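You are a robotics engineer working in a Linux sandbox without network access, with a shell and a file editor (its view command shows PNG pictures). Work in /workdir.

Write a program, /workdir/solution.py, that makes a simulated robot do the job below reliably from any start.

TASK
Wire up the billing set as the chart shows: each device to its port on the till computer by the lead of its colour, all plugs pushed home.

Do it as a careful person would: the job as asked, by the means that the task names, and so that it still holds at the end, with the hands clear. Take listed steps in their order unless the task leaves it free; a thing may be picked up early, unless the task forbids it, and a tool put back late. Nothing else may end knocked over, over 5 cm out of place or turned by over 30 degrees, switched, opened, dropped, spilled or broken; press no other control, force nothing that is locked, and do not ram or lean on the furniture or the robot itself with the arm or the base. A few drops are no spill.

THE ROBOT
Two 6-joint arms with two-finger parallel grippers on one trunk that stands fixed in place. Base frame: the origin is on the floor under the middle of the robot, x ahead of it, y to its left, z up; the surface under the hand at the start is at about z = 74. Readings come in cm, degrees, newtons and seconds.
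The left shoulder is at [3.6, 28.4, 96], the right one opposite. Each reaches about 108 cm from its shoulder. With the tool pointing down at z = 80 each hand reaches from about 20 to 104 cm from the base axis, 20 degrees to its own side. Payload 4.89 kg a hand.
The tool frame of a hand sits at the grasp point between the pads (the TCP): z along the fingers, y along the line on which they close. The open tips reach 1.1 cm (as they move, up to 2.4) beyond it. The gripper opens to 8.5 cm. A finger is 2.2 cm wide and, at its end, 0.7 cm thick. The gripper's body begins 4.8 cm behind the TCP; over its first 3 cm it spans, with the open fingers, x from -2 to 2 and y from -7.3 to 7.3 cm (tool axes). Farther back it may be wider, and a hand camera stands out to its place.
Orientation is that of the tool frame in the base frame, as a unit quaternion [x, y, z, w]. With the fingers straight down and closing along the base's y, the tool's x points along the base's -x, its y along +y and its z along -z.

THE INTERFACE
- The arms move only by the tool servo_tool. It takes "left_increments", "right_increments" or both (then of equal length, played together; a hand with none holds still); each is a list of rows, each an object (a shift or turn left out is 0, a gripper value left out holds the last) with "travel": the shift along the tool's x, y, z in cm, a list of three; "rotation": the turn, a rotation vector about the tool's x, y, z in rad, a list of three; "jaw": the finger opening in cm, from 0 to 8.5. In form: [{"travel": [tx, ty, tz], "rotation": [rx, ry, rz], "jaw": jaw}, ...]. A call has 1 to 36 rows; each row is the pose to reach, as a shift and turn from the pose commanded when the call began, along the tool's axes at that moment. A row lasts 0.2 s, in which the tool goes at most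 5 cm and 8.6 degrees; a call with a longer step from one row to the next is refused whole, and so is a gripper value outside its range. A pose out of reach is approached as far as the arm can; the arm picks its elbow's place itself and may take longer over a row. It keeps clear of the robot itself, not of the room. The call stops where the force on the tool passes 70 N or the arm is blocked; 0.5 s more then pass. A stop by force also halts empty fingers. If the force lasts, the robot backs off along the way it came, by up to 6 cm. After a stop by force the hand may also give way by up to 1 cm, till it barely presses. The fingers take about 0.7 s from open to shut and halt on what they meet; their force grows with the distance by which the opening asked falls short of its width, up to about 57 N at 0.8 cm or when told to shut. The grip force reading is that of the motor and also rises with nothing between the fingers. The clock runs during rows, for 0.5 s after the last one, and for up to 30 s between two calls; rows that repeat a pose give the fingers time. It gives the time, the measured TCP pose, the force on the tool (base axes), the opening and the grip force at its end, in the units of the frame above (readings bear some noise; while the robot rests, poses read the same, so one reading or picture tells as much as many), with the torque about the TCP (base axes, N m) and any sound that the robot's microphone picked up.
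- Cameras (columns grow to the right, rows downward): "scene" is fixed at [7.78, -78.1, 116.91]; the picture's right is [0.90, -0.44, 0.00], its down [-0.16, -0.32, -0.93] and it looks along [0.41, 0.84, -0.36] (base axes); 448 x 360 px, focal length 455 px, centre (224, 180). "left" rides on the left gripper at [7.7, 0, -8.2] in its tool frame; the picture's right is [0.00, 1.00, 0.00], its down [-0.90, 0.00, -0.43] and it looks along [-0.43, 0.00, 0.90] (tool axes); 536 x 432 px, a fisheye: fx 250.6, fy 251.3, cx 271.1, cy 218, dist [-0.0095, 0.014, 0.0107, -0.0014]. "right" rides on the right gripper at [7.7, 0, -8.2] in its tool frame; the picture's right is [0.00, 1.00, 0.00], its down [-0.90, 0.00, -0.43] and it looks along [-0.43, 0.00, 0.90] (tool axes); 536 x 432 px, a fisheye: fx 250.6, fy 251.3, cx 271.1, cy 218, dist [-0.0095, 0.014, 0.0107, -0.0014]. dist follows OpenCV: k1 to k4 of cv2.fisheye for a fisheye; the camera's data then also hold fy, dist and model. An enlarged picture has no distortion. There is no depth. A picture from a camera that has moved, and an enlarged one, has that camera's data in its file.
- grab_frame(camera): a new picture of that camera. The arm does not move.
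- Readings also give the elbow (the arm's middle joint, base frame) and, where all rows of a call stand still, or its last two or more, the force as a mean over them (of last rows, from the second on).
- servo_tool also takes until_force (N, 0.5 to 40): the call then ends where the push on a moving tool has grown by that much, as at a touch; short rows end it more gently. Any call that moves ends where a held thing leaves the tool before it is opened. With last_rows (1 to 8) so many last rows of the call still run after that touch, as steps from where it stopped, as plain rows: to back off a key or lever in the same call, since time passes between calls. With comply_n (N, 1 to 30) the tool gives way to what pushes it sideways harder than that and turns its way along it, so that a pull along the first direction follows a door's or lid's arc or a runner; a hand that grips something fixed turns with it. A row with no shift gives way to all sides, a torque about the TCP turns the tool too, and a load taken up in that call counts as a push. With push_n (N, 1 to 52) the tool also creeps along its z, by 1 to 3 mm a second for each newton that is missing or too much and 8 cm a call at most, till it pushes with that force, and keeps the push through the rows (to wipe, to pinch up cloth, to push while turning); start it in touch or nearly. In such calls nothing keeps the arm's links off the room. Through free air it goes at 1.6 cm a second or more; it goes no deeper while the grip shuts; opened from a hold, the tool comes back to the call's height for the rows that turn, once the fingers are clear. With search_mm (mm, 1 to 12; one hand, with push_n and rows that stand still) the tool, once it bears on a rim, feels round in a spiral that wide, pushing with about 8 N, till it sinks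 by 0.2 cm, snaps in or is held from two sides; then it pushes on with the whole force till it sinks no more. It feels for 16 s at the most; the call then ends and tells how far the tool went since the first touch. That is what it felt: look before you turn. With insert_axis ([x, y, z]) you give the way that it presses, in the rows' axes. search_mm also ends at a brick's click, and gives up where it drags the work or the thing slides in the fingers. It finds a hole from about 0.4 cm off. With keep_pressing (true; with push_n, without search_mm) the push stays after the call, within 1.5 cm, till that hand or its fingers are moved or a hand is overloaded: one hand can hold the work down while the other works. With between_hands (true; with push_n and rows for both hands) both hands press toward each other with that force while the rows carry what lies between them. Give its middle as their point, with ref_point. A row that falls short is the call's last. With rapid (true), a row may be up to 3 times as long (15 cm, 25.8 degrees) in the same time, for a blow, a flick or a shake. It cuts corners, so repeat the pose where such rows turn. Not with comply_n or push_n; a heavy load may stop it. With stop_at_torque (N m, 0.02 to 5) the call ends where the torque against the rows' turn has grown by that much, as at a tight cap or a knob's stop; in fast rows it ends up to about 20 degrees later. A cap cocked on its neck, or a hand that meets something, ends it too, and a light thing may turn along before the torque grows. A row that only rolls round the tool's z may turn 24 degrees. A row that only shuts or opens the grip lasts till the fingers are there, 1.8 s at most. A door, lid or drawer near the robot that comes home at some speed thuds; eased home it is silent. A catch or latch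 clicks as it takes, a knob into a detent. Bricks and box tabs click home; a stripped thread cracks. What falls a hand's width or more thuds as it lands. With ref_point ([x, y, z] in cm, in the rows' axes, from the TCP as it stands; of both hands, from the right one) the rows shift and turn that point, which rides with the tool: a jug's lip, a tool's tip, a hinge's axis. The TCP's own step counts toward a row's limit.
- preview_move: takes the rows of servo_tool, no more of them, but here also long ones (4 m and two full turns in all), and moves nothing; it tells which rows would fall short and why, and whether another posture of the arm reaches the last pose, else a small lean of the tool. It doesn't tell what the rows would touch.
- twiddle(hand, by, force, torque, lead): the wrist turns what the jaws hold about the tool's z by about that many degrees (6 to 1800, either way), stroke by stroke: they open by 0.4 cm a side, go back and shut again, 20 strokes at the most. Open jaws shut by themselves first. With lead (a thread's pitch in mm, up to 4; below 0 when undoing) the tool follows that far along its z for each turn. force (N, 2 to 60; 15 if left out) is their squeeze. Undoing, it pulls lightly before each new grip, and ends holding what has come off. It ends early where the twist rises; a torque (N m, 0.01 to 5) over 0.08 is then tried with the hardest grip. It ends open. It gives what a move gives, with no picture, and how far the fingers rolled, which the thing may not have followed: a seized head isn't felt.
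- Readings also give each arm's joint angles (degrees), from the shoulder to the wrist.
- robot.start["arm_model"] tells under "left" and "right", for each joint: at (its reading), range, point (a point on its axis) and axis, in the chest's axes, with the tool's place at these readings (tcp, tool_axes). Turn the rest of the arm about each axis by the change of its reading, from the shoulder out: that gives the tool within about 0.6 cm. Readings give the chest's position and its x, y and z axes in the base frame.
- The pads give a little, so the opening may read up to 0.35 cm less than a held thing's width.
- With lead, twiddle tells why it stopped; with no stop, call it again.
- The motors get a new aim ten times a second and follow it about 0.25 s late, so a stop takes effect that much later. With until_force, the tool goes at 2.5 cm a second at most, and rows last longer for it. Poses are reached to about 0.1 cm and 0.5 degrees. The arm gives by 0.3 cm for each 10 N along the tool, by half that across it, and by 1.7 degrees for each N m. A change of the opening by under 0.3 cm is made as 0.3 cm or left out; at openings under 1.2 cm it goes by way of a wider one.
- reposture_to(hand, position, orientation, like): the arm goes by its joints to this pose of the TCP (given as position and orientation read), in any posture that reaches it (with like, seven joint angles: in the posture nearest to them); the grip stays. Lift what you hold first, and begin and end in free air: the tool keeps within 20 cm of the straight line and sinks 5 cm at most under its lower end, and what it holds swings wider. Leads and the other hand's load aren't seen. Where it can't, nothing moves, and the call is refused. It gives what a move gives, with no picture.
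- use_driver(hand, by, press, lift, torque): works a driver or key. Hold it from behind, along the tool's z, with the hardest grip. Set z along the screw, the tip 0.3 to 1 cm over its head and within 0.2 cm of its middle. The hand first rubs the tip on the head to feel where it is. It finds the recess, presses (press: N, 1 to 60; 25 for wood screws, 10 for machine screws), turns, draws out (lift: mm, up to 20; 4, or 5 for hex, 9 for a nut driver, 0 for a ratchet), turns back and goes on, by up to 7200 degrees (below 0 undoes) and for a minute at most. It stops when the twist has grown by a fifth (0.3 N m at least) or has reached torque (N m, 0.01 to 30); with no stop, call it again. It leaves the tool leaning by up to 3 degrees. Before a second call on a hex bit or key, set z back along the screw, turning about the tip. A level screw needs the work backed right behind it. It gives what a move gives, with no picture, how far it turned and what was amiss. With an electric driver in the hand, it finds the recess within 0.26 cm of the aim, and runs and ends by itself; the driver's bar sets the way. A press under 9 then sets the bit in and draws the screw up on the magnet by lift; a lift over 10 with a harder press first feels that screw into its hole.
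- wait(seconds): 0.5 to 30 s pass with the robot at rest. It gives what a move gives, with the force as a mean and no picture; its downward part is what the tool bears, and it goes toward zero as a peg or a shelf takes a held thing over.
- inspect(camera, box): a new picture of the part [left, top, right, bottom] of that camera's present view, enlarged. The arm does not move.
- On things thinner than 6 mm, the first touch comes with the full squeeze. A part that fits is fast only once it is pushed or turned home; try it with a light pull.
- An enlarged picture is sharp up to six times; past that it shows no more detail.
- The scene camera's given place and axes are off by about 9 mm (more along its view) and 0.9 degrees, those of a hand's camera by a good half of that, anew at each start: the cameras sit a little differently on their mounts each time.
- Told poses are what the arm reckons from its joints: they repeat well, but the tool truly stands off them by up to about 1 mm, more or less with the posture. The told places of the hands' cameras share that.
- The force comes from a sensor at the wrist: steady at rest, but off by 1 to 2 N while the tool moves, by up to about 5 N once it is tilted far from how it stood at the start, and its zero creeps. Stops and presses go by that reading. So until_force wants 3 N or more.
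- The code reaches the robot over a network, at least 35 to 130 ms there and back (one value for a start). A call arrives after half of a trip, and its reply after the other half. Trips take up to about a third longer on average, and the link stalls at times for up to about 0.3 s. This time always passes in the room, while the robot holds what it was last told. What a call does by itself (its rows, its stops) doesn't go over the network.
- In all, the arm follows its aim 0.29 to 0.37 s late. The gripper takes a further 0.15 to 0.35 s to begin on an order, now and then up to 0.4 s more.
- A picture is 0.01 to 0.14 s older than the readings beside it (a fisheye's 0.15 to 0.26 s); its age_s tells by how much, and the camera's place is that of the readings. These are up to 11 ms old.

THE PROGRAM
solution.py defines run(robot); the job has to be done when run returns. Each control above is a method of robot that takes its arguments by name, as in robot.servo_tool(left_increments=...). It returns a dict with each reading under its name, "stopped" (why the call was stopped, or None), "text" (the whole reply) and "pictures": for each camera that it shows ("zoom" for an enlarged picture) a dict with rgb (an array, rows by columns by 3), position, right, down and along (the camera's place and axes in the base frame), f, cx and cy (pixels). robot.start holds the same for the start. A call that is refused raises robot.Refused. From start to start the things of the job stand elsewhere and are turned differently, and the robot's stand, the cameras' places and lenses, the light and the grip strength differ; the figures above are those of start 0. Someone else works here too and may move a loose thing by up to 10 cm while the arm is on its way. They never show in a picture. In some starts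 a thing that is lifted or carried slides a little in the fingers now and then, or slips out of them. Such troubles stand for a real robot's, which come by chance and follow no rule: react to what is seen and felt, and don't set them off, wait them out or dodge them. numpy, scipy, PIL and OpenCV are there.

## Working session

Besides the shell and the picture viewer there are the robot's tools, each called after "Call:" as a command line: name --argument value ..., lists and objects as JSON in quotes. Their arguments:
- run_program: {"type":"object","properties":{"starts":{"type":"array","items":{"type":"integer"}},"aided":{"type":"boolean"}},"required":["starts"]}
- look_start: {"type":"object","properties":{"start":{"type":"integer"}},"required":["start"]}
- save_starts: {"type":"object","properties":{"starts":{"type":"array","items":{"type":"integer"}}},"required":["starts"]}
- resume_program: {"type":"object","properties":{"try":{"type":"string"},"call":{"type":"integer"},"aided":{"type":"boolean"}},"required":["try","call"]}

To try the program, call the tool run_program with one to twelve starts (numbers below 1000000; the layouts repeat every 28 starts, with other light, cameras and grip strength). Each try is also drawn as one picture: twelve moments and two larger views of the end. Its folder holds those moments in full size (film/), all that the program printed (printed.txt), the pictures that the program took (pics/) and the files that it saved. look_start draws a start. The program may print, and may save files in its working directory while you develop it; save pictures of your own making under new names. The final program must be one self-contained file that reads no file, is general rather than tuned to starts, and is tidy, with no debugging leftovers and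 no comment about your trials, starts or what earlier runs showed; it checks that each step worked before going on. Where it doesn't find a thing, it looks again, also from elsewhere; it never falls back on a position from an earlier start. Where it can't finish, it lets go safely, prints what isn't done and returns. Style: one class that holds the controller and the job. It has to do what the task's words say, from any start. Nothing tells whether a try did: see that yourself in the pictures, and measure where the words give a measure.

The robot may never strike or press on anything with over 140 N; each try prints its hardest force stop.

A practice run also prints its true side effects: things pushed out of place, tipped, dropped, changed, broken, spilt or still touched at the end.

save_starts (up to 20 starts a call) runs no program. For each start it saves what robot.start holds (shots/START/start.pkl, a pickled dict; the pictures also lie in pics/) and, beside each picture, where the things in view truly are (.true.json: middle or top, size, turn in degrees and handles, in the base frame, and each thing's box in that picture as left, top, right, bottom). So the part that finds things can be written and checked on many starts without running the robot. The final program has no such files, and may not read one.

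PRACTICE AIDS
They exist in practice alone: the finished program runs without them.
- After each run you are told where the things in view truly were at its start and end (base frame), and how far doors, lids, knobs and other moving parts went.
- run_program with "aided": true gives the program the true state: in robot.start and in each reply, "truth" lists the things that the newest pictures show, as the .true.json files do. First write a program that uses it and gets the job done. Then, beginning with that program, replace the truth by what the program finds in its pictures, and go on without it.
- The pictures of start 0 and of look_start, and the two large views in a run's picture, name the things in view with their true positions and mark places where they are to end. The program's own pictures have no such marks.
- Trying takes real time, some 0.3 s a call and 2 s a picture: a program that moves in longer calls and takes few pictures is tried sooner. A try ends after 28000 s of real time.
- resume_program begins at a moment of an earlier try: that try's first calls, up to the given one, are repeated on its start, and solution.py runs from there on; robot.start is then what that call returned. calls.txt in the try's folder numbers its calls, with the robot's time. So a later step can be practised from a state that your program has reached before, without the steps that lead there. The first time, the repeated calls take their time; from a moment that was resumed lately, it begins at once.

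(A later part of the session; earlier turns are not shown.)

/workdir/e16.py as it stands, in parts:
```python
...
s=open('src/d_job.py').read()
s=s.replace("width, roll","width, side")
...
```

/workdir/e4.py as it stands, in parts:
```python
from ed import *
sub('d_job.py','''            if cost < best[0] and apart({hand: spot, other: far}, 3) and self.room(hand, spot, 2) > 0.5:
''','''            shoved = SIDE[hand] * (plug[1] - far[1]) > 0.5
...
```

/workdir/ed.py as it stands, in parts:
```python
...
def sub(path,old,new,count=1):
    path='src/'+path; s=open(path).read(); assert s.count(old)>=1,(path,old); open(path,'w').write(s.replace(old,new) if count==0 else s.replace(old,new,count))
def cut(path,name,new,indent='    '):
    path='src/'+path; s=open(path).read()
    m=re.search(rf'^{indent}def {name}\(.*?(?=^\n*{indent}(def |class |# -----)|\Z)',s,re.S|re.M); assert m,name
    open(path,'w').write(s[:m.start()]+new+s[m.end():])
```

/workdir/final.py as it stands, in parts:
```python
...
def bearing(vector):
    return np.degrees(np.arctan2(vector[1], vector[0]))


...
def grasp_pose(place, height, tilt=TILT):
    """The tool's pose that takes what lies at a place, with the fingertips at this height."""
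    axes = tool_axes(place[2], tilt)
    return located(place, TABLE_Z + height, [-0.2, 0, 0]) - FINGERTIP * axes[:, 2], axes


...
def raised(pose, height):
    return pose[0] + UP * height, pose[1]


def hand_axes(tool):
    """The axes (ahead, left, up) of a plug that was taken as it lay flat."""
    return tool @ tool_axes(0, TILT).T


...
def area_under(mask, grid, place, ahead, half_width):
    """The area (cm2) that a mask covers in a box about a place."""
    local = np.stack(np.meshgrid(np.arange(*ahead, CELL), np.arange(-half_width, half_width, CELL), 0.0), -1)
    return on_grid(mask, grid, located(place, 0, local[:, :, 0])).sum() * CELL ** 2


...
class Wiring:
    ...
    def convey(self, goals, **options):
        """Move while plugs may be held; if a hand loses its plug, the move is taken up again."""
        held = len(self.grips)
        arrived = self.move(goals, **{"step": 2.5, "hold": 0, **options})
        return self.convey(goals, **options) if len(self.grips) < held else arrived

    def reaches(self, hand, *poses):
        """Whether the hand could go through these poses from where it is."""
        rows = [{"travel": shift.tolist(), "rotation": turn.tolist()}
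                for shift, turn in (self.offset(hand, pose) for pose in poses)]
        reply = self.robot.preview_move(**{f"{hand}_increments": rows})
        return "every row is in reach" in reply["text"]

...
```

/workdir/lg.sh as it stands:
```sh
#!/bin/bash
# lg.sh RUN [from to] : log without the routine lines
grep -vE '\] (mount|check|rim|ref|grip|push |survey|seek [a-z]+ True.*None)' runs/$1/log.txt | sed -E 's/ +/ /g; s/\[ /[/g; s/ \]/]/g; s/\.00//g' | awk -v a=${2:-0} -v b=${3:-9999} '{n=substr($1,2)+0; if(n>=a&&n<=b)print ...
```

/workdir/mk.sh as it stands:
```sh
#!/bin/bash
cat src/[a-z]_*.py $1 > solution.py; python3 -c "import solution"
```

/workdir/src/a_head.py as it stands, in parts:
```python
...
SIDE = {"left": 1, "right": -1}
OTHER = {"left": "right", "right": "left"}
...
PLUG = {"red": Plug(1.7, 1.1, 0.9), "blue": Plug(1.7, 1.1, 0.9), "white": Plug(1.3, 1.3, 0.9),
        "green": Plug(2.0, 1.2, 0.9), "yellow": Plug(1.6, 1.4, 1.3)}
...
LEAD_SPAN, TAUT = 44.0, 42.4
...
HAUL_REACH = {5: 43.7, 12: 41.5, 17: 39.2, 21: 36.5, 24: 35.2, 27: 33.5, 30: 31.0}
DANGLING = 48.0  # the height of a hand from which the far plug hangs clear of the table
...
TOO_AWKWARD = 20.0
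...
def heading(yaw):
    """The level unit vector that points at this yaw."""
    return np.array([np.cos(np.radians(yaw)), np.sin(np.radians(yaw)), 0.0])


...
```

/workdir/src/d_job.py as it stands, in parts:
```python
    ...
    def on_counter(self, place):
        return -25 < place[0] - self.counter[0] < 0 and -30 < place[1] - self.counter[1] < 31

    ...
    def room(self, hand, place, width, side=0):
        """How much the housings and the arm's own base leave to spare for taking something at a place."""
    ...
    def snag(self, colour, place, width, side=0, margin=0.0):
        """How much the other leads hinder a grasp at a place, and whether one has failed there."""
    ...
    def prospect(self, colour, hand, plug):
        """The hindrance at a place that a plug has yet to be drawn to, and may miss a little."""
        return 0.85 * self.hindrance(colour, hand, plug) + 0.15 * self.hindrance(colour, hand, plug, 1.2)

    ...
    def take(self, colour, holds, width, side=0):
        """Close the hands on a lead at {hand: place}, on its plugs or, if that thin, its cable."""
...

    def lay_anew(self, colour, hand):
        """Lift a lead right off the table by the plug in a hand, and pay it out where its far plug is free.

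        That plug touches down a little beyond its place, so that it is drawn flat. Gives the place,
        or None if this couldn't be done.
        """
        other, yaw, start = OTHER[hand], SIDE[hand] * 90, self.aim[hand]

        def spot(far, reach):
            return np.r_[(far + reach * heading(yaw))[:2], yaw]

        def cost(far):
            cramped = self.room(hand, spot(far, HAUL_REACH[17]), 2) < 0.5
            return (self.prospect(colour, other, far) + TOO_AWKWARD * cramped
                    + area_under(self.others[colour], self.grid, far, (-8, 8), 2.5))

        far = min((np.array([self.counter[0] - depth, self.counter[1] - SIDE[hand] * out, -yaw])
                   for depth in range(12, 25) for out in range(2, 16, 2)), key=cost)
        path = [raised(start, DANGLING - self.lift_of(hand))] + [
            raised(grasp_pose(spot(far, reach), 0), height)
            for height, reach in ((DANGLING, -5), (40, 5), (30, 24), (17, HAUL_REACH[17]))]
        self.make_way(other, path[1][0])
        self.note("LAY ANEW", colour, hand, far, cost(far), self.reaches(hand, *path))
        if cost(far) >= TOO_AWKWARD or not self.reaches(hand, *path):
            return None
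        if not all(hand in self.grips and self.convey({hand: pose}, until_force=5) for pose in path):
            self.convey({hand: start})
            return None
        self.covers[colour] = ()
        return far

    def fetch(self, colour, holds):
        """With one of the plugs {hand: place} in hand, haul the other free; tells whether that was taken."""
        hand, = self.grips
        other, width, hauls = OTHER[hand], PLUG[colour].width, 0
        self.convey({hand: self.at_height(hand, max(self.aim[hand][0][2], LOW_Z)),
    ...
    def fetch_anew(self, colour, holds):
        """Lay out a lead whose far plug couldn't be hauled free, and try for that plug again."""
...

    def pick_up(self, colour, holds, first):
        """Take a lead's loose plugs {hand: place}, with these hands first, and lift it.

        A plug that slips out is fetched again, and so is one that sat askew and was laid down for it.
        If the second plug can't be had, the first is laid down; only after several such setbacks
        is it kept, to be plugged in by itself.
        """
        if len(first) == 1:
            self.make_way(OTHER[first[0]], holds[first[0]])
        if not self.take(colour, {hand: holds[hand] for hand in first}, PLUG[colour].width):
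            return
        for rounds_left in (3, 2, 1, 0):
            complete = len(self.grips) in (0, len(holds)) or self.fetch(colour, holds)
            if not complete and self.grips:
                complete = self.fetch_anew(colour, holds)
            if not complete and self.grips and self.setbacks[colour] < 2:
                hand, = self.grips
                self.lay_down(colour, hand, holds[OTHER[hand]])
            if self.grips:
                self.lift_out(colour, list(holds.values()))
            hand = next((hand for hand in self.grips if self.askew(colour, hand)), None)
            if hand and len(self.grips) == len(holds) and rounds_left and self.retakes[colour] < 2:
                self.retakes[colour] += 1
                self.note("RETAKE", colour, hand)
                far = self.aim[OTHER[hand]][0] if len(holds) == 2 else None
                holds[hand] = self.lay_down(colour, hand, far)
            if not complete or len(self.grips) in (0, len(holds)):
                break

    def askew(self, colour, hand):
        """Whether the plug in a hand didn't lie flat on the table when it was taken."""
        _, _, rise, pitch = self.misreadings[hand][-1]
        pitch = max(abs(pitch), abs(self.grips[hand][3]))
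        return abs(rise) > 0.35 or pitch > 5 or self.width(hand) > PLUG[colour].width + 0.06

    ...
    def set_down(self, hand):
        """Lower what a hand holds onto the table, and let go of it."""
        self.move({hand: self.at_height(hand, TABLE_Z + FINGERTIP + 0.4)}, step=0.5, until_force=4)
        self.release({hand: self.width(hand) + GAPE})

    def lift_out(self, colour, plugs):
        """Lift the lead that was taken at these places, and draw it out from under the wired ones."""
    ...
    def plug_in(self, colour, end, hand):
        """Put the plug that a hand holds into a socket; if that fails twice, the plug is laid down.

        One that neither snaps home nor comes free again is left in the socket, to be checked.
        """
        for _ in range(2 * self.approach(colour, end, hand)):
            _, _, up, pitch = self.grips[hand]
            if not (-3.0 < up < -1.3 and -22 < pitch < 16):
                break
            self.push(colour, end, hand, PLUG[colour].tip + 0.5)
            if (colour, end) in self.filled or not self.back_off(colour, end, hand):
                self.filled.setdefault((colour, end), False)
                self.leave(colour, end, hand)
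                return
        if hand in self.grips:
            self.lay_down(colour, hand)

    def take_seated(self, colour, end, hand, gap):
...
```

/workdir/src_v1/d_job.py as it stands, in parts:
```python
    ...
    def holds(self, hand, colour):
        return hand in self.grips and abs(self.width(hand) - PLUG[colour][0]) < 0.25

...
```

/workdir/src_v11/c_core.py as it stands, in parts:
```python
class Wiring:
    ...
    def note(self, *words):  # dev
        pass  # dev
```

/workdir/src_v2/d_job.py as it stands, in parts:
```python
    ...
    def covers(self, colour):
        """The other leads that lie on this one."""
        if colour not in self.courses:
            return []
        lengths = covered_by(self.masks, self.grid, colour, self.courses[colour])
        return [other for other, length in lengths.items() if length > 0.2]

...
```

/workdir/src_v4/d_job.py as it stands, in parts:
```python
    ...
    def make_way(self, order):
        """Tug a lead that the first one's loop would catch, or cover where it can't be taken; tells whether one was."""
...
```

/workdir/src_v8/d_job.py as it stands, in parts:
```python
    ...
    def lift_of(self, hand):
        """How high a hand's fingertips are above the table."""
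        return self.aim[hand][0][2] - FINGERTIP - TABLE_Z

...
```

Call:
resume_program --try "044_start185" --call 187

```text
start 185: the program ran to its end; ended at 261 s after 24 calls; force stops 0; side effects: bw green lead b is still touched; picture: runs/047_start185/film.png
truly, at the start (base frame, cm): blue lead middle [52.6, 11.7, 74.3]; blue plug middle [52.5, 33.8, 74.5], turned 0.0 degrees; blue plug middle [52.7, -10.4, 74.5], turned -180.0 degrees; red lead middle [32.3, 7.8, 74.3]; red plug middle [34.4, 29.8, 74.6], turned -10.0 degrees; red plug middle [31.6, -14.3, 74.5], turned 177.0 degrees; green lead middle [46.6, 2.7, 74.3]; green plug middle [49.1, 24.6, 74.6], turned -7.0 degrees; green plug middle [44.2, -19.2, 74.6], turned 176.0 degrees; yellow lead middle [33.4, 15.9, 74.3]; yellow plug middle [32.6, 38.2, 74.7], turned 1.0 degrees; yellow plug middle [33.9, -6.4, 74.7], turned -179.0 degrees; white lead middle [43.9, 11.2, 74.4]; white plug middle [41.5, 33.2, 74.6], turned 6.0 degrees; white plug middle [46.3, -10.7, 74.7], turned -175.0 degrees; price display middle [64.2, -4.9, 83.0], turned -90.0 degrees
truly, at the end (base frame, cm): blue lead middle [48.8, 22.1, 75.0]; blue plug middle [54.8, 38.4, 76.2], turned -89.0 degrees; blue plug middle [55.1, 14.2, 76.3], turned -90.0 degrees; red lead middle [32.3, 7.8, 74.3]; red plug middle [34.4, 29.8, 74.6], turned -10.0 degrees; red plug middle [31.6, -14.3, 74.5], turned 177.0 degrees; green lead middle [37.5, -15.1, 81.7]; green plug middle [45.0, 0.9, 75.2], turned -26.0 degrees; green plug middle [30.4, -26.8, 94.2], turned 153.0 degrees; yellow lead middle [33.4, 15.9, 74.3]; yellow plug middle [32.6, 38.2, 74.7], turned 1.0 degrees; yellow plug middle [33.9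, -6.4, 74.7], turned -179.0 degrees; white lead middle [47.2, -4.3, 76.0]; white plug middle [55.1, 10.2, 76.2], turned -91.0 degrees; white plug middle [54.9, -21.1, 76.2], turned -92.0 degrees; slotted upright middle [58.5, 50.8, 86.2], turned -90.0 degrees
[ 37.97  49.98 110.  ]
48 34 24  row 2 (row 2: joint 3 at its end (1 is at the shoulder); short by 3.0 cm and 2.0 
48 34 20 
48 34 16 
48 34 12 
48 34 8 
48 44 24  row 2 (row 2: joint 3 at its end (1 is at the shoulder); short by 7.3 cm and 3.0 
48 44 20  row 2 (row 2: joint 3 at its end (1 is at the shoulder); short by 3.6 cm and 2.0 
48 44 16 
48 44 12 
48 44 8 
46 34 24  row 2 (row 2: joint 3 at its end (1 is at the shoulder); short by 1.2 cm and 1.0 
46 34 20 
46 34 16 
46 34 12 
46 34 8 
46 44 24  row 2 (row 2: joint 3 at its end (1 is at the shoulder); short by 5.6 cm and 2.0 
46 44 20  row 2 (row 2: joint 3 at its end (1 is at the shoulder); short by 1.9 cm and 1.0 
46 44 16 
46 44 12 
46 44 8
```

```bash
cd /workdir && cat runs/047_start185/printed.txt | cut -c1-130
```

```text
[ 37.97  49.98 110.  ]
48 34 24  row 2 (row 2: joint 3 at its end (1 is at the shoulder); short by 3.0 cm and 2.0 
48 34 20 
48 34 16 
48 34 12 
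48 34 8 
48 44 24  row 2 (row 2: joint 3 at its end (1 is at the shoulder); short by 7.3 cm and 3.0 
48 44 20  row 2 (row 2: joint 3 at its end (1 is at the shoulder); short by 3.6 cm and 2.0 
48 44 16 
48 44 12 
48 44 8 
46 34 24  row 2 (row 2: joint 3 at its end (1 is at the shoulder); short by 1.2 cm and 1.0 
46 34 20 
46 34 16 
46 34 12 
46 34 8 
46 44 24  row 2 (row 2: joint 3 at its end (1 is at the shoulder); short by 5.6 cm and 2.0 
46 44 20  row 2 (row 2: joint 3 at its end (1 is at the shoulder); short by 1.9 cm and 1.0 
46 44 16 
46 44 12 
46 44 8 
```

```bash
cd /workdir && python3 - <<'E'
exec(open('ed.py').read())
cut('d_job.py','lay_anew','''    def lay_anew(self, colour, hand):
        """Lift a lead right off the table by the plug in a hand, and pay it out where its far plug is free.

        That plug touches down a little beyond its place, so that it is drawn flat. Gives the place,
        or None if this couldn't be done.
        """
        other, yaw, start = OTHER[hand], SIDE[hand] * 90, self.aim[hand]

        def spot(far, reach):
            return np.r_[(far + reach * heading(yaw))[:2], yaw]

        def cost(far):
            cramped = self.room(hand, spot(far, HAUL_REACH[17]), 2) < 0.5
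            return (self.prospect(colour, other, far) + TOO_AWKWARD * cramped
                    + area_under(self.others[colour], self.grid, far, (-8, 8), 2.5))

        self.make_way(other, (0, SIDE[other] * 17))
        for y in SIDE[other] * np.arange(12, -4, -3):
            far = min((np.array([self.counter[0] - depth, y, -yaw]) for depth in range(12, 25)), key=cost)
            path = [raised(start, DANGLING - self.lift_of(hand))] + [
                raised(grasp_pose(spot(far, reach), 0), height)
                for height, reach in ((DANGLING, -5), (40, 5), (30, 24), (17, HAUL_REACH[17]))]
            if cost(far) < TOO_AWKWARD and self.reaches(hand, *path):
                break
        else:
            self.note("NO LAY ANEW", colour, hand)
            return None
        self.note("LAY ANEW", colour, hand, far, cost(far))
        if not all(hand in self.grips and self.convey({hand: pose}, until_force=5) for pose in path):
            self.note("LAY ANEW STOPPED", self.aim[hand][0], self.reading["stopped"])
            self.convey({hand: start})
            return None
        self.covers[colour] = ()
        return far
''')
cut('d_job.py','pick_up','''    def pick_up(self, colour, holds, first):
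        """Take a lead's loose plugs {hand: place}, with these hands first, and lift it.

        A plug that slips out is fetched again, and so is one that sat askew and was laid down for it.
        If the second plug can't be had, the first is laid down. It is kept, to be plugged in by itself,
        after several such setbacks, or if the lead would be left in a bow that may spring off the table.
        """
        if len(first) == 1:
            self.make_way(OTHER[first[0]], holds[first[0]])
        if not self.take(colour, {hand: holds[hand] for hand in first}, PLUG[colour].width):
            return
        for rounds_left in (3, 2, 1, 0):
            complete = len(self.grips) in (0, len(holds)) or self.fetch(colour, holds)
            if not complete and self.grips:
                complete = self.fetch_anew(colour, holds)
            if not complete and self.grips and self.setbacks[colour] < 2:
                hand, = self.grips
                spot = self.free_spot(colour, hand, holds[OTHER[hand]])
                if np.linalg.norm((spot - holds[OTHER[hand]])[:2]) > TAUT - 7:
                    self.lay_down(hand, spot)
            if self.grips:
                self.lift_out(colour, list(holds.values()))
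            hand = next((hand for hand in self.grips if self.askew(colour, hand)), None)
            if hand and len(self.grips) == len(holds) and rounds_left and self.retakes[colour] < 2:
                self.retakes[colour] += 1
                self.note("RETAKE", colour, hand)
                far = self.aim[OTHER[hand]][0] if len(holds) == 2 else None
                holds[hand] = self.free_spot(colour, hand, far)
                self.lay_down(hand, holds[hand])
            if not complete or len(self.grips) in (0, len(holds)):
                break
''')
cut('d_job.py','lay_down','''    def free_spot(self, colour, hand, far=None):
        """A free place nearby for the plug that a hand holds.

        If the far place of the other plug is given, one is preferred where the lead comes to lie straight.
        """
        here, width = self.aim[hand][0], PLUG[colour].width
        yaw = bearing(hand_axes(self.aim[hand][1])[:, 0])
        costs = {(*here[:2], yaw): np.inf}
        for x, y in itertools.product(here[0] + np.arange(-14, 15), here[1] + np.arange(-14, 15)):
            spot = np.array([x, y, yaw if far is None else bearing((x, y) - far[:2])])
            slack = 0 if far is None else TAUT - 1 - np.linalg.norm((spot - far)[:2])
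            inside = self.on_counter(spot) and x > self.counter[0] - 22
            if slack >= 0 and inside and self.room(hand, spot, width) > 2:
                costs[tuple(spot)] = (np.linalg.norm((spot - here)[:2]) + 2 * slack
                                      + 4 * self.snag(colour, spot, width, 0, 1)
                                      + 15 * area_under(self.others[colour], self.grid, spot, (-6, 3), 1.5))
        return np.array(min(costs, key=costs.get))

    def lay_down(self, hand, spot):
        """Put the plug that a hand holds on a place of the table."""
        self.note("LAY DOWN", hand, self.grips[hand], spot)
        self.convey({hand: raised(grasp_pose(spot, 0), 4)}, until_force=8)
        self.set_down(hand)
''')
sub('d_job.py','''            self.lay_down(colour, hand)
''','''            self.lay_down(hand, self.free_spot(colour, hand))
''')
E
grep -n "lay_down\|free_spot" src/*.py; ./mk.sh; python3 -c "import solution"
```

```text
src/d_job.py:544:                spot = self.free_spot(colour, hand, holds[OTHER[hand]])
src/d_job.py:546:                    self.lay_down(hand, spot)
src/d_job.py:554:                holds[hand] = self.free_spot(colour, hand, far)
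src/d_job.py:555:                self.lay_down(hand, holds[hand])
src/d_job.py:565:    def free_spot(self, colour, hand, far=None):
src/d_job.py:583:    def lay_down(self, hand, spot):
src/d_job.py:757:            self.lay_down(hand, self.free_spot(colour, hand))
```

Call:
run_program --starts '[17,45,73,101,129,157,185,213]' --aided true

```text
start 17: the program ran to its end; ended at 583 s after 389 calls; force stops 0; side effects: none; picture: runs/048_start17/film.png
truly, at the start (base frame, cm): blue lead middle [52.6, 11.7, 74.3]; blue plug middle [52.5, 33.8, 74.5], turned 0.0 degrees; blue plug middle [52.7, -10.4, 74.5], turned -180.0 degrees; red lead middle [32.3, 7.8, 74.3]; red plug middle [34.4, 29.8, 74.6], turned -10.0 degrees; red plug middle [31.6, -14.3, 74.5], turned 177.0 degrees; green lead middle [46.6, 2.7, 74.3]; green plug middle [49.1, 24.6, 74.6], turned -7.0 degrees; green plug middle [44.2, -19.2, 74.6], turned 176.0 degrees; yellow lead middle [33.4, 15.9, 74.3]; yellow plug middle [32.6, 38.2, 74.7], turned 1.0 degrees; yellow plug middle [33.9, -6.4, 74.7], turned -179.0 degrees; white lead middle [43.9, 11.2, 74.4]; white plug middle [41.5, 33.2, 74.6], turned 6.0 degrees; white plug middle [46.3, -10.7, 74.7], turned -175.0 degrees; slotted upright middle [58.5, 50.8, 86.2], turned -90.0 degrees
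truly, at the end (base frame, cm): blue lead middle [48.8, 22.0, 75.0]; blue plug middle [54.7, 38.3, 76.2], turned -90.0 degrees; blue plug middle [55.1, 14.2, 76.2], turned -90.0 degrees; red lead middle [45.4, 23.9, 75.0]; red plug middle [58.1, 25.8, 76.2], turned -91.0 degrees; red plug middle [55.1, 18.3, 76.2], turned -90.0 degrees; green lead middle [45.3, -0.4, 74.9]; green plug middle [55.1, 6.2, 76.2], turned -90.0 degrees; green plug middle [58.1, -4.9, 76.2], turned -89.0 degrees; yellow lead middle [44.4, -6.4, 75.1]; yellow plug middle [55.3, 2.2, 76.2], turned -90.0 degrees; yellow plug middle [56.3, -13.4, 76.2], turned -89.0 degrees; white lead middle [47.4, -4.4, 75.0]; white plug middle [55.1, 10.3, 76.2], turned -91.0 degrees; white plug middle [54.7, -21.2, 76.2], turned -91.0 degrees; back panel middle [46.7, 55.3, 79.4], turned -90.0 degrees

start 45: the program ran to its end; ended at 572 s after 390 calls; force stops 0; side effects: none; picture: runs/048_start45/film.png
truly, at the start (base frame, cm): blue lead middle [52.6, 11.7, 74.3]; blue plug middle [52.5, 33.8, 74.5], turned 0.0 degrees; blue plug middle [52.7, -10.4, 74.5], turned -180.0 degrees; red lead middle [32.3, 7.8, 74.3]; red plug middle [34.4, 29.8, 74.6], turned -10.0 degrees; red plug middle [31.6, -14.3, 74.5], turned 177.0 degrees; green lead middle [46.6, 2.7, 74.3]; green plug middle [49.1, 24.6, 74.6], turned -7.0 degrees; green plug middle [44.2, -19.2, 74.6], turned 176.0 degrees; yellow lead middle [33.4, 15.9, 74.3]; yellow plug middle [32.6, 38.2, 74.7], turned 1.0 degrees; yellow plug middle [33.9, -6.4, 74.7], turned -179.0 degrees; white lead middle [43.9, 11.2, 74.4]; white plug middle [41.5, 33.2, 74.6], turned 6.0 degrees; white plug middle [46.3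, -10.7, 74.7], turned -175.0 degrees; slotted upright middle [58.5, 50.8, 86.2], turned -90.0 degrees
truly, at the end (base frame, cm): blue lead middle [49.5, 21.9, 75.1]; blue plug middle [54.8, 38.3, 76.2], turned -89.0 degrees; blue plug middle [55.1, 14.1, 76.3], turned -90.0 degrees; red lead middle [45.4, 23.8, 75.0]; red plug middle [58.1, 25.8, 76.2], turned -90.0 degrees; red plug middle [55.1, 18.1, 76.2], turned -89.0 degrees; green lead middle [45.3, 0.3, 74.9]; green plug middle [55.1, 6.1, 76.2], turned -91.0 degrees; green plug middle [58.1, -4.9, 76.2], turned -90.0 degrees; yellow lead middle [44.3, -6.3, 75.2]; yellow plug middle [55.3, 2.1, 76.2], turned -90.0 degrees; yellow plug middle [56.3, -13.4, 76.2], turned -90.0 degrees; white lead middle [47.4, -5.1, 75.0]; white plug middle [55.0, 10.1, 76.2], turned -91.0 degrees; white plug middle [55.6, -21.3, 76.2], turned -91.0 degrees; back panel middle [46.7, 55.3, 79.4], turned -90.0 degrees

start 73: the program ran to its end; ended at 557 s after 374 calls; force stops 0; side effects: none; picture: runs/048_start73/film.png
truly, at the start (base frame, cm): blue lead middle [52.6, 11.7, 74.3]; blue plug middle [52.5, 33.8, 74.5], turned 0.0 degrees; blue plug middle [52.7, -10.4, 74.5], turned -180.0 degrees; red lead middle [32.3, 7.8, 74.3]; red plug middle [34.4, 29.8, 74.6], turned -10.0 degrees; red plug middle [31.6, -14.3, 74.5], turned 177.0 degrees; green lead middle [46.6, 2.7, 74.3]; green plug middle [49.1, 24.6, 74.6], turned -7.0 degrees; green plug middle [44.2, -19.2, 74.6], turned 176.0 degrees; yellow lead middle [33.4, 15.9, 74.3]; yellow plug middle [32.6, 38.2, 74.7], turned 1.0 degrees; yellow plug middle [33.9, -6.4, 74.7], turned -179.0 degrees; white lead middle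 [43.9, 11.2, 74.4]; white plug middle [41.5, 33.2, 74.6], turned 6.0 degrees; white plug middle [46.3, -10.7, 74.7], turned -175.0 degrees; slotted upright middle [58.5, 50.8, 86.2], turned -90.0 degrees
truly, at the end (base frame, cm): blue lead middle [48.7, 22.1, 75.1]; blue plug middle [54.7, 38.4, 76.2], turned -90.0 degrees; blue plug middle [55.1, 14.2, 76.2], turned -90.0 degrees; red lead middle [45.4, 23.9, 75.0]; red plug middle [58.1, 25.9, 76.2], turned -92.0 degrees; red plug middle [55.1, 18.2, 76.2], turned -89.0 degrees; green lead middle [45.3, -0.5, 74.9]; green plug middle [55.1, 6.1, 76.2], turned -90.0 degrees; green plug middle [58.1, -4.9, 76.2], turned -90.0 degrees; yellow lead middle [44.3, -6.5, 75.1]; yellow plug middle [55.3, 2.1, 76.2], turned -90.0 degrees; yellow plug middle [56.3, -13.4, 76.2], turned -90.0 degrees; white lead middle [47.9, -4.4, 75.0]; white plug middle [55.1, 10.2, 76.2], turned -92.0 degrees; white plug middle [55.6, -21.2, 76.2], turned -92.0 degrees; back panel middle [46.7, 55.3, 79.4], turned -90.0 degrees

start 101: the program ran to its end; ended at 523 s after 373 calls; force stops 0; side effects: none; picture: runs/048_start101/film.png
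truly, at the start (base frame, cm): blue lead middle [52.6, 11.7, 74.3]; blue plug middle [52.5, 33.8, 74.5], turned 0.0 degrees; blue plug middle [52.7, -10.4, 74.5], turned -180.0 degrees; red lead middle [32.3, 7.8, 74.3]; red plug middle [34.4, 29.8, 74.6], turned -10.0 degrees; red plug middle [31.6, -14.3, 74.5], turned 177.0 degrees; green lead middle [46.6, 2.7, 74.3]; green plug middle [49.1, 24.6, 74.6], turned -7.0 degrees; green plug middle [44.2, -19.2, 74.6], turned 176.0 degrees; yellow lead middle [33.4, 15.9, 74.3]; yellow plug middle [32.6, 38.2, 74.7], turned 1.0 degrees; yellow plug middle [33.9, -6.4, 74.7], turned -179.0 degrees; white lead middle [43.9, 11.2, 74.4]; white plug middle [41.5, 33.2, 74.6], turned 6.0 degrees; white plug middle [46.3, -10.7, 74.7], turned -175.0 degrees; slotted upright middle [58.5, 50.8, 86.2], turned -90.0 degrees
truly, at the end (base frame, cm): blue lead middle [48.9, 22.0, 75.0]; blue plug middle [54.8, 38.2, 76.2], turned -89.0 degrees; blue plug middle [55.1, 14.3, 76.2], turned -90.0 degrees; red lead middle [45.4, 24.0, 75.0]; red plug middle [58.1, 25.9, 76.2], turned -93.0 degrees; red plug middle [55.1, 18.3, 76.2], turned -89.0 degrees; green lead middle [48.1, 4.3, 75.7]; green plug middle [55.1, 6.2, 76.2], turned -90.0 degrees; green plug middle [58.1, -4.9, 76.2], turned -90.0 degrees; yellow lead middle [44.4, -6.4, 75.0]; yellow plug middle [55.3, 2.3, 76.2], turned -90.0 degrees; yellow plug middle [56.3, -13.4, 76.2], turned -90.0 degrees; white lead middle [47.6, -4.5, 74.9]; white plug middle [55.1, 10.3, 76.2], turned -91.0 degrees; white plug middle [54.9, -21.2, 76.2], turned -92.0 degrees; back panel middle [46.7, 55.3, 79.4], turned -90.0 degrees

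start 129: the program ran to its end; ended at 513 s after 392 calls; force stops 0; side effects: none; picture: runs/048_start129/film.png
truly, at the start (base frame, cm): blue lead middle [52.6, 11.7, 74.3]; blue plug middle [52.5, 33.8, 74.5], turned 0.0 degrees; blue plug middle [52.7, -10.4, 74.5], turned -180.0 degrees; red lead middle [32.3, 7.8, 74.3]; red plug middle [34.4, 29.8, 74.6], turned -10.0 degrees; red plug middle [31.6, -14.3, 74.5], turned 177.0 degrees; green lead middle [46.6, 2.7, 74.3]; green plug middle [49.1, 24.6, 74.6], turned -7.0 degrees; green plug middle [44.2, -19.2, 74.6], turned 176.0 degrees; yellow lead middle [33.4, 15.9, 74.3]; yellow plug middle [32.6, 38.2, 74.7], turned 1.0 degrees; yellow plug middle [33.9, -6.4, 74.7], turned -179.0 degrees; white lead middle [43.9, 11.2, 74.4]; white plug middle [41.5, 33.2, 74.6], turned 6.0 degrees; white plug middle [46.3, -10.7, 74.7], turned -175.0 degrees; slotted upright middle [58.5, 50.8, 86.2], turned -90.0 degrees
truly, at the end (base frame, cm): blue lead middle [49.9, 21.9, 75.0]; blue plug middle [54.7, 38.3, 76.2], turned -90.0 degrees; blue plug middle [55.1, 14.1, 76.2], turned -90.0 degrees; red lead middle [45.4, 24.2, 75.0]; red plug middle [58.0, 25.9, 76.2], turned -94.0 degrees; red plug middle [55.1, 18.1, 76.2], turned -90.0 degrees; green lead middle [45.4, -0.9, 74.9]; green plug middle [55.1, 6.1, 76.2], turned -90.0 degrees; green plug middle [58.1, -5.0, 76.2], turned -88.0 degrees; yellow lead middle [44.3, -6.5, 75.1]; yellow plug middle [55.3, 2.1, 76.2], turned -90.0 degrees; yellow plug middle [56.3, -13.4, 76.2], turned -90.0 degrees; white lead middle [47.7, -4.7, 74.8]; white plug middle [55.1, 10.1, 76.2], turned -90.0 degrees; white plug middle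 [55.6, -21.2, 76.2], turned -91.0 degrees; back panel middle [46.7, 55.3, 79.4], turned -90.0 degrees

start 157: the program ran to its end; ended at 587 s after 386 calls; force stops 0; side effects: none; picture: runs/048_start157/film.png
truly, at the start (base frame, cm): blue lead middle [52.6, 11.7, 74.3]; blue plug middle [52.5, 33.8, 74.5], turned 0.0 degrees; blue plug middle [52.7, -10.4, 74.5], turned -180.0 degrees; red lead middle [32.3, 7.8, 74.3]; red plug middle [34.4, 29.8, 74.6], turned -10.0 degrees; red plug middle [31.6, -14.3, 74.5], turned 177.0 degrees; green lead middle [46.6, 2.7, 74.3]; green plug middle [49.1, 24.6, 74.6], turned -7.0 degrees; green plug middle [44.2, -19.2, 74.6], turned 176.0 degrees; yellow lead middle [33.4, 15.9, 74.3]; yellow plug middle [32.6, 38.2, 74.7], turned 1.0 degrees; yellow plug middle [33.9, -6.4, 74.7], turned -179.0 degrees; white lead middle [43.9, 11.2, 74.4]; white plug middle [41.5, 33.2, 74.6], turned 6.0 degrees; white plug middle [46.3, -10.7, 74.7], turned -175.0 degrees; slotted upright middle [58.5, 50.8, 86.2], turned -90.0 degrees
truly, at the end (base frame, cm): blue lead middle [48.9, 22.0, 75.1]; blue plug middle [54.7, 38.4, 76.2], turned -89.0 degrees; blue plug middle [55.1, 14.2, 76.2], turned -90.0 degrees; red lead middle [45.4, 23.9, 75.0]; red plug middle [58.1, 25.8, 76.2], turned -91.0 degrees; red plug middle [55.1, 18.2, 76.2], turned -90.0 degrees; green lead middle [45.3, -0.5, 74.9]; green plug middle [55.1, 6.2, 76.2], turned -91.0 degrees; green plug middle [58.1, -4.9, 76.2], turned -90.0 degrees; yellow lead middle [44.3, -6.4, 75.1]; yellow plug middle [55.3, 2.2, 76.2], turned -90.0 degrees; yellow plug middle [56.3, -13.4, 76.2], turned -89.0 degrees; white lead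 middle [47.9, -4.4, 75.0]; white plug middle [55.1, 10.3, 76.2], turned -91.0 degrees; white plug middle [55.6, -21.2, 76.2], turned -92.0 degrees; back panel middle [46.7, 55.3, 79.4], turned -90.0 degrees

start 185: the program ran to its end; ended at 572 s after 396 calls; force stops 0; side effects: none; picture: runs/048_start185/film.png
truly, at the start (base frame, cm): blue lead middle [52.6, 11.7, 74.3]; blue plug middle [52.5, 33.8, 74.5], turned 0.0 degrees; blue plug middle [52.7, -10.4, 74.5], turned -180.0 degrees; red lead middle [32.3, 7.8, 74.3]; red plug middle [34.4, 29.8, 74.6], turned -10.0 degrees; red plug middle [31.6, -14.3, 74.5], turned 177.0 degrees; green lead middle [46.6, 2.7, 74.3]; green plug middle [49.1, 24.6, 74.6], turned -7.0 degrees; green plug middle [44.2, -19.2, 74.6], turned 176.0 degrees; yellow lead middle [33.4, 15.9, 74.3]; yellow plug middle [32.6, 38.2, 74.7], turned 1.0 degrees; yellow plug middle [33.9, -6.4, 74.7], turned -179.0 degrees; white lead middle [43.9, 11.2, 74.4]; white plug middle [41.5, 33.2, 74.6], turned 6.0 degrees; white plug middle [46.3, -10.7, 74.7], turned -175.0 degrees; price display middle [64.2, -4.9, 83.0], turned -90.0 degrees
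truly, at the end (base frame, cm): blue lead middle [49.8, 21.7, 75.0]; blue plug middle [54.8, 38.1, 76.1], turned -88.0 degrees; blue plug middle [55.1, 14.2, 76.2], turned -90.0 degrees; red lead middle [45.4, 23.9, 75.0]; red plug middle [58.1, 25.8, 76.2], turned -91.0 degrees; red plug middle [55.1, 18.2, 76.2], turned -90.0 degrees; green lead middle [45.3, 0.1, 74.9]; green plug middle [55.1, 6.2, 76.2], turned -91.0 degrees; green plug middle [58.1, -4.9, 76.2], turned -90.0 degrees; yellow lead middle [44.3, -6.2, 75.1]; yellow plug middle [55.3, 2.2, 76.1], turned -90.0 degrees; yellow plug middle [56.3, -13.4, 76.2], turned -90.0 degrees; white lead middle [47.1, -5.1, 75.0]; white plug middle [55.1, 10.2, 76.2], turned -90.0 degrees; white plug middle [54.8, -21.3, 76.2], turned -91.0 degrees; back panel middle [46.7, 55.3, 79.4], turned -90.0 degrees

start 213: the program ran to its end; ended at 600 s after 402 calls; force stops 0; side effects: none; picture: runs/048_start213/film.png
truly, at the start (base frame, cm): blue lead middle [52.6, 11.7, 74.3]; blue plug middle [52.5, 33.8, 74.5], turned 0.0 degrees; blue plug middle [52.7, -10.4, 74.5], turned -180.0 degrees; red lead middle [32.3, 7.8, 74.3]; red plug middle [34.4, 29.8, 74.6], turned -10.0 degrees; red plug middle [31.6, -14.3, 74.5], turned 177.0 degrees; green lead middle [46.6, 2.7, 74.3]; green plug middle [49.1, 24.6, 74.6], turned -7.0 degrees; green plug middle [44.2, -19.2, 74.6], turned 176.0 degrees; yellow lead middle [33.4, 15.9, 74.3]; yellow plug middle [32.6, 38.2, 74.7], turned 1.0 degrees; yellow plug middle [33.9, -6.4, 74.7], turned -179.0 degrees; white lead middle [43.9, 11.2, 74.4]; white plug middle [41.5, 33.2, 74.6], turned 6.0 degrees; white plug middle [46.3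, -10.7, 74.7], turned -175.0 degrees; price display middle [64.2, -4.9, 83.0], turned -90.0 degrees
truly, at the end (base frame, cm): blue lead middle [48.8, 22.0, 75.0]; blue plug middle [54.8, 38.3, 76.2], turned -89.0 degrees; blue plug middle [55.1, 14.2, 76.2], turned -89.0 degrees; red lead middle [45.4, 23.9, 75.0]; red plug middle [58.1, 25.9, 76.2], turned -91.0 degrees; red plug middle [55.1, 18.2, 76.2], turned -89.0 degrees; green lead middle [45.3, -0.3, 74.9]; green plug middle [55.1, 6.3, 76.2], turned -91.0 degrees; green plug middle [58.1, -4.9, 76.2], turned -90.0 degrees; yellow lead middle [44.4, -6.4, 75.1]; yellow plug middle [55.3, 2.3, 76.2], turned -90.0 degrees; yellow plug middle [56.3, -13.4, 76.2], turned -89.0 degrees; white lead middle [47.7, -4.6, 75.0]; white plug middle [55.1, 10.3, 76.2], turned -91.0 degrees; white plug middle [55.6, -21.2, 76.2], turned -92.0 degrees; back panel middle [46.7, 55.3, 79.4], turned -90.0 degrees
```

```bash
cd /workdir && for s in 17 45 73 101 129 157 185 213; do echo == $s; cat runs/048_start$s/printed.txt; W=130 ./lg.sh 048_start$s | grep -E 'green|HEARD|STOP' | sed -n '1,30p'; done
```

```text
== 17
[164 213s] plan green 10.54 (right)
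[175 229s] look for green left ([49.25 24.39 89.]) [49.18 24.69 86.]
[175 229s] haul green right 9.51 [30.51 -20.78 -113.05] 27 [43.63 10.05 66.95]
[181 252s] look for green left ([49.25 9.72 45.]) [43.63 10.05 66.95]
[181 252s] haul green right 11.02 [33.51 -26.78 -113.15] 21 [47.87 6.78 66.85]
[186 262s] look for green left ([49.55 9.36 63.]) [47.87 6.78 66.85]
[186 262s] haul green right 13.55 [45.51 -26.78 -95.88] 27 [48.95 6.55 84.12]
[192 278s] look for green left ([46.75 5.86 74.]) [48.95 6.55 84.12]
[192 278s] haul green right 23.02 None None [46.75 5.86 74.]
[195 282s] NOT SEEN CLOSE left green [46.75 5.86 74.]
[199 286s] LAY ANEW green right [41.51 9. 90.] 0
[207 344s] look for green left ([42.08 8.62 86.]) [41.51 9. 90.]
[207 344s] haul green right 0 None None [42.08 8.62 86.]
[214 353s] lift green () 0
== 45
[164 208s] plan green 9.24 (right)
[175 223s] look for green left ([49.2 24.26 90.]) [49.26 24.49 86.]
[175 223s] haul green right 8.21 [30.4 -20.78 -113.17] 24 [44.25 11.59 66.83]
[181 244s] look for green left ([49.26 10.06 51.]) [44.25 11.59 66.83]
[181 244s] haul green right 11.28 [48.4 -26.78 -91.35] 30 [49.13 4.22 88.65]
[187 264s] look for green left ([45.83 4.69 85.]) [49.13 4.22 88.65]
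[187 264s] haul green right 20.94 None None [45.83 4.69 85.]
[190 268s] NOT SEEN CLOSE left green [45.83 4.69 85.]
[193 272s] LAY ANEW green right [43.4 12. 90.] 0
[201 330s] look for green left ([44. 11.32 87.]) [43.4 12. 90.]
[201 330s] haul green right 0 None None [44. 11.32 87.]
[208 338s] lift green () 0
== 73
[164 210s] plan green 10.56 (right)
[175 226s] look for green left ([49.41 24.43 87.]) [49.38 24.69 86.]
[175 226s] haul green right 9.52 [30.51 -20.77 -113.24] 27 [43.73 10.01 66.76]
[181 248s] look for green left ([49.38 9.99 51.]) [43.73 10.01 66.76]
[181 248s] haul green right 11.33 [48.51 -26.77 -91.35] 30 [49.24 4.22 88.65]
[187 269s] look for green left ([45.91 4.73 88.]) [49.24 4.22 88.65]
[187 269s] haul green right 20.92 None None [45.91 4.73 88.]
[190 273s] NOT SEEN CLOSE left green [45.91 4.73 88.]
[194 277s] LAY ANEW green right [40.51 9. 90.] 0
[202 334s] look for green left ([40.65 8.53 86.]) [40.51 9. 90.]
[202 334s] haul green right 0 None None [40.65 8.53 86.]
[209 344s] lift green () 0
== 101
[162 215s] plan green 10.54 (right)
[173 231s] look for green left ([49.2 24.26 89.]) [49.2 24.59 87.]
[173 231s] haul green right 9.48 [30.43 -20.77 -113.11] 27 [43.58 10.04 66.89]
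[179 254s] look for green left ([49.13 9.63 45.]) [43.58 10.04 66.89]
[179 254s] haul green right 10.87 [33.43 -26.77 -113.18] 21 [47.8 6.78 66.82]
[184 265s] look for green left ([47.76 5.66 61.]) [47.8 6.78 66.82]
[184 265s] haul green right 10.15 [36.43 -23.77 -111.06] 21 [47.89 5.98 68.94]
[189 274s] look for green left ([47.8 5.69 61.]) [47.89 5.98 68.94]
[189 274s] haul green right 2.83 None None [47.8 5.69 61.]
[195 283s] grasp green () {left:(1.98 77)}
[196 283s] lift green (blue white) 1
== 129
[197 255s] guess green [50.33 24.67 77.47]
[197 255s] plan green 7.50 (right)
[208 271s] look for green left ([49.63 24.54 84.]) [50.33 24.67 77.47]
[208 271s] haul green right 5.46 [33.33 -26.73 -108.4] 12 [46.43 12.65 71.6]
[213 286s] look for green left ([46.53 12.57 70.]) [46.43 12.65 71.6]
[213 286s] haul green right 0 None None [46.53 12.57 70.]
[220 294s] lift green (blue white) 0
== 157
[164 218s] plan green 10.55 (right)
[175 234s] look for green left ([49.28 24.46 87.]) [49.28 24.56 87.]
[175 234s] haul green right 9.53 [30.35 -20.84 -113.25] 27 [43.57 9.94 66.75]
[181 257s] look for green left ([47.12 6.39 55.]) [43.57 9.94 66.75]
[181 257s] haul green right 28.05 [30.35 -26.84 -116.77] 27 [45.44 3.07 63.23]
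[187 271s] look for green left ([45.55 3.59 67.]) [45.44 3.07 63.23]
[187 271s] haul green right 20.94 None None [45.55 3.59 67.]
[190 275s] NOT SEEN CLOSE left green [45.55 3.59 67.]
[193 279s] LAY ANEW green right [42.35 12. 90.] 0
[201 338s] look for green left ([42.72 11.49 85.]) [42.35 12. 90.]
[201 338s] haul green right 0 None None [42.72 11.49 85.]
[208 347s] lift green () 0
== 185
[169 212s] plan green 11.22 (right)
[180 227s] look for green left ([49.26 24.34 87.]) [49.26 24.64 86.]
[180 227s] haul green right 10.08 [30.39 -23.76 -112.21] 17 [45.21 12.53 67.79]
[185 244s] look for green left ([48.56 11.4 74.]) [45.21 12.53 67.79]
[185 244s] haul green right 13.45 [48.39 -26.76 -90.25] 27 [48.54 6.74 89.75]
[191 263s] look for green left ([45.16 2.7 94.]) [48.54 6.74 89.75]
[191 263s] haul green right 20.94 None None [45.16 2.7 94.]
[194 267s] NOT SEEN CLOSE left green [45.16 2.7 94.]
[198 272s] LAY ANEW green right [42.39 9. 90.] 0
[206 328s] look for green left ([39.36 7.57 102.]) [42.39 9. 90.]
[206 328s] haul green right 0 None None [39.36 7.57 102.]
[213 338s] lift green () 0
== 213
[165 211s] plan green 10.54 (right)
[176 227s] look for green left ([49.29 24.3 89.]) [49.32 24.67 87.]
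[176 227s] haul green right 9.45 [30.42 -26.73 -111.25] 12 [45.47 11.94 68.75]
[181 243s] look for green left ([49.26 10.6 61.]) [45.47 11.94 68.75]
[181 243s] haul green right 28.21 [30.42 -26.73 -116.77] 27 [45.51 3.18 63.23]
[187 258s] look for green left ([46.29 2.97 62.]) [45.51 3.18 63.23]
[187 258s] haul green right 28.34 [33.42 -26.73 -113.42] 30 [45.75 1.71 66.58]
[193 273s] look for green left ([45.86 1.93 74.]) [45.75 1.71 66.58]
[193 273s] haul green right 27.95 [33.42 -26.73 -113.45] 30 [45.76 1.71 66.55]
[199 288s] look for green left ([45.86 1.93 74.]) [45.76 1.71 66.55]
[199 288s] haul green right 27.95 [33.42 -26.73 -113.45] 30 [45.76 1.71 66.55]
[202 291s] NOT SEEN CLOSE left green [45.86 1.93 74.]
[206 296s] LAY ANEW green right [42.42 9. 90.] 0
[214 353s] look for green left ([43.02 8.53 88.]) [42.42 9. 90.]
[214 353s] haul green right 0 None None [43.02 8.53 88.]
[221 362s] lift green () 0
[245 400s] SLID left green [0.05 8.] -0.01
```

```bash
cd /workdir && for f in runs/0[23]*/log.txt; do awk -v f=$f '/\] haul / && /None None/ { if ($6+0>=20 || $7+0>=20) {print f": "$0; p=2; next} } p>0 {print "     "$0; p--}' $f; done | sed -E 's/ +/ /g' | cut -c1-150 | tail -60
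```

```text
runs/023_start24/log.txt: [480 758s] haul red left 44.79 None None [ 30.44 11.84 -115.7 ]
 [480 758s] LAY DOWN red left [ 0.59 -0. -2.17 0. ]
 [485 772s] HEARD release thud, thud
runs/024_start60/log.txt: [225 347s] haul green left 25.04 None None [ 30.7 5.89 -121. ]
 [225 347s] LAY DOWN green left [ 0.58 0. -2.13 0. ]
 [230 362s] HEARD release thud
runs/024_start62/log.txt: [121 225s] haul blue left 20.34 None None [ 46.9 1.92 -67. ]
 [121 225s] LAY DOWN blue left [ 0.55 0. -2.17 0. ]
 [126 240s] HEARD release thud
runs/024_start62/log.txt: [414 697s] haul red right 20.00 None None [22.8 10.34 94.51]
 [414 697s] LAY DOWN red right [ 0.57 -0. -2.17 0. ]
 [419 717s] HEARD release thud, thud
runs/024_start67/log.txt: [305 571s] haul blue left 21.14 None None [ 44.75 3.4 -103. ]
 [305 571s] lift blue (green) 0.00
 [310 582s] rim blue device 0.98 blue [-0.19 0.02]
runs/024_start73/log.txt: [176 264s] haul green right 20.93 None None [45.21 3.89 88. ]
 [176 264s] LAY DOWN green right [ 0.61 -0. -2.11 0. ]
 [182 283s] HEARD find_set thud
runs/027_start101/log.txt: [181 268s] haul green right 20.90 None None [45.3 5.01 99. ]
 [184 273s] NOT SEEN CLOSE left green [45.3 5.01 99. ]
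 [186 277s] look for green left ([45.3 5.01 99. ]) [45.3 5.01 99. ]
runs/027_start101/log.txt: [186 277s] haul green right 20.95 None None [45.3 5.01 99. ]
 [189 281s] NOT SEEN CLOSE left green [45.3 5.01 99. ]
 [191 285s] look for green left ([45.6 4.97 87. ]) [45.3 5.01 99. ]
runs/027_start101/log.txt: [191 285s] haul green right 20.93 None None [45.6 4.97 87. ]
 [194 290s] NOT SEEN CLOSE left green [45.6 4.97 87. ]
 [196 293s] look for green left ([45.3 5.04 99. ]) [45.6 4.97 87. ]
runs/027_start101/log.txt: [196 293s] haul green right 20.87 None None [45.3 5.04 99. ]
 [199 298s] NOT SEEN CLOSE left green [45.3 5.04 99. ]
 [201 302s] look for green left ([45.6 4.97 87. ]) [45.3 5.04 99. ]
runs/027_start101/log.txt: [201 302s] haul green right 20.91 None None [45.6 4.97 87. ]
 [204 306s] NOT SEEN CLOSE left green [45.6 4.97 87. ]
 [204 306s] LAY DOWN green right [ 0.51 -0. -2.1 0. ]
runs/027_start102/log.txt: [174 243s] haul white right 20.70 None None [42.23 -3.4 73. ]
 [180 252s] grasp white () {left:(1.28 77.02)}
 [181 252s] ref left white [ 0.2 -2. ]
runs/034_start157/log.txt: [178 259s] haul green right 20.90 None None [45.97 3.22 68. ]
 [181 263s] NOT SEEN CLOSE left green [45.97 3.22 68. ]
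 [183 266s] look for green left ([45.94 3.22 69. ]) [45.97 3.22 68. ]
runs/034_start157/log.txt: [183 266s] haul green right 20.96 None None [45.94 3.22 69. ]
 [186 269s] NOT SEEN CLOSE left green [45.94 3.22 69. ]
 [188 273s] look for green left ([45.94 3.19 69. ]) [45.94 3.22 69. ]
runs/034_start157/log.txt: [188 273s] haul green right 20.95 None None [45.94 3.19 69. ]
 [191 276s] NOT SEEN CLOSE left green [45.94 3.19 69. ]
 [193 279s] look for green left ([45.94 3.19 65. ]) [45.94 3.19 69. ]
runs/034_start157/log.txt: [193 279s] haul green right 20.98 None None [45.94 3.19 65. ]
 [196 283s] NOT SEEN CLOSE left green [45.94 3.19 65. ]
 [196 283s] LAY DOWN green right [ 0.58 -0. -2.12 0. ] [ 35.64 -19.34 -114.58] 41.86
```

```bash
cd /workdir && cat src/z_dev.py | head -70; for f in runs/03[34]_*/log.txt runs/038_*/log.txt runs/040_*/log.txt; do [ -f $f ] && echo $(echo $f | sed -E 's/runs\/([0-9]+)_start([0-9]+).*/\1 \2/') $(grep -E '\] haul ' $f | awk '{print $4":"$5}' | uniq | tr '\n' ' '); done | awk '{print $2%28, $0}' | sort -n | cut -c1-100
```

```text
import pickle, sys, time, traceback
np.set_printoptions(precision=2, suppress=True, linewidth=220)


class Tap:
    def __init__(s, robot):
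        s.r, s.start, s.n, s.truth, s.Refused = robot, robot.start, 0, None, robot.Refused
    def __getattr__(s, name):
        def call(**kw):
            s.n += 1
            r = getattr(s.r, name)(**kw)
            if r.get('truth'): s.truth = r['truth']
            return r
        return call


def fmt(w):
    if isinstance(w, (float, np.floating)): return f'{w:.2f}'
    if isinstance(w, (list, tuple)): return '(' + ' '.join(map(fmt, w)) + ')'
    if isinstance(w, dict): return '{' + ' '.join(f'{k}:{fmt(v)}' for k, v in w.items()) + '}'
    return str(w)


class Dev(Wiring):
    def __init__(s, robot):
        s.log = open('log.txt', 'w'); s.views = []
        super().__init__(Tap(robot))
    def note(s, *words):
        s.log.write(f"[{s.robot.n} {s.reading['clock']:.0f}s] " + ' '.join(map(fmt, words)) + '\n'); s.log.flush()
    def look(s, hand, target, half):
        v = super().look(hand, target, half)
        m = {k: x for k, x in v.items() if k != 'rgb'}
        L = sys._getframe(1).f_locals
        f = sys._getframe(1)
        while f.f_code.co_name.startswith('<') or f.f_code.co_name == 'look_down': f = f.f_back
        m.update(n=s.robot.n, tag=f.f_code.co_name, hand=hand, target=target, mount=s.mount[hand], truth=s.robot.truth,
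                 places=dict(s.places), counter=s.counter, filled=dict(s.filled), missed=list(s.missed), grips=dict(s.grips), grip=s.grips.get(hand), end=L.get('end'), width=s.width(hand), shades=s.shades[hand], colour=L.get('colour'), shift=f.f_locals.get('shift'), setbacks=dict(s.setbacks))
        s.views.append(m); pickle.dump(s.views, open('views.pkl', 'wb'))
        return v
    def read_table(s, views):
        super().read_table(views)
        s.note("survey", {c[0]: [np.round(p, 0).astype(int) for p in v] for c, v in s.plugs.items() if v})
    def move(s, goals, *a, **k):
        held = set(s.grips)
        ok = super().move(goals, *a, **k)
        f = sys._getframe(1)
        while f.f_code.co_name in ('convey', 'shut'): f = f.f_back
        if held - set(s.grips): s.note('LOST', held - set(s.grips), f.f_code.co_name)
        if not ok: s.note('SHORT', f.f_code.co_name, (s.reading['stopped'] or '')[11:75], {h: (g[0] - s.pose(h)[0], s.force(h)) for h, g in goals.items()})
        elif f.f_code.co_name not in ('push', 'press', 'draw_aside') and max(np.linalg.norm(s.force(h)) for h in HANDS) > 7: s.note('FORCE', f.f_code.co_name, [s.force(h) for h in HANDS])
        if 'heard' in s.reading and f.f_code.co_name not in ('push', 'press'): s.note('HEARD', f.f_code.co_name, s.reading['heard'])
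        return ok


def run(robot):
    w = Dev(robot)
    try: w.run()
    except Exception: w.note('CRASH', traceback.format_exc())
    w.note('END', len(w.filled))
2 033 114 blue:left green:left
2 034 142 blue:left green:left
4 033 116 green:left blue:left
4 034 144 blue:left green:left
5 034 145 green:left blue:right white:right yellow:left red:left
6 034 146 green:right blue:left red:left
8 034 120 yellow:right blue:left green:right
11 034 123 green:left blue:left blue:right white:right
13 033 125 white:right
14 034 126 green:right blue:left
15 034 127 blue:right white:right
16 033 128 green:left blue:left white:right red:left
17 034 129 blue:right white:right yellow:right
17 034 157 green:right yellow:right green:left
18 033 130 white:right
19 034 131 blue:right white:right red:left
20 033 132 blue:left red:right
21 033 133 green:left
22 033 134 blue:left
23 034 135 blue:left white:left
24 033 136 white:right blue:left yellow:right
25 033 137 green:left blue:left
26 033 138 white:right
27 033 139 green:right blue:left white:right
```

```bash
cd /workdir && cat > inj_a.py <<'E'
class Inj(Dev):
    relaid = ()
    def take(s, colour, holds, width, side=0):
        if len(s.grips) == 1 and colour not in s.relaid:
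            return False
        return super().take(colour, holds, width, side)
    def lay_anew(s, colour, hand):
        s.relaid += (colour,)
        return super().lay_anew(colour, hand)


def run(robot):
    w = Inj(robot)
    try: w.run()
    except Exception: w.note('CRASH', traceback.format_exc())
    w.note('END', len(w.filled))
E
./mk.sh inj_a.py; python3 -c "import solution"
```

```text
(no output)
```

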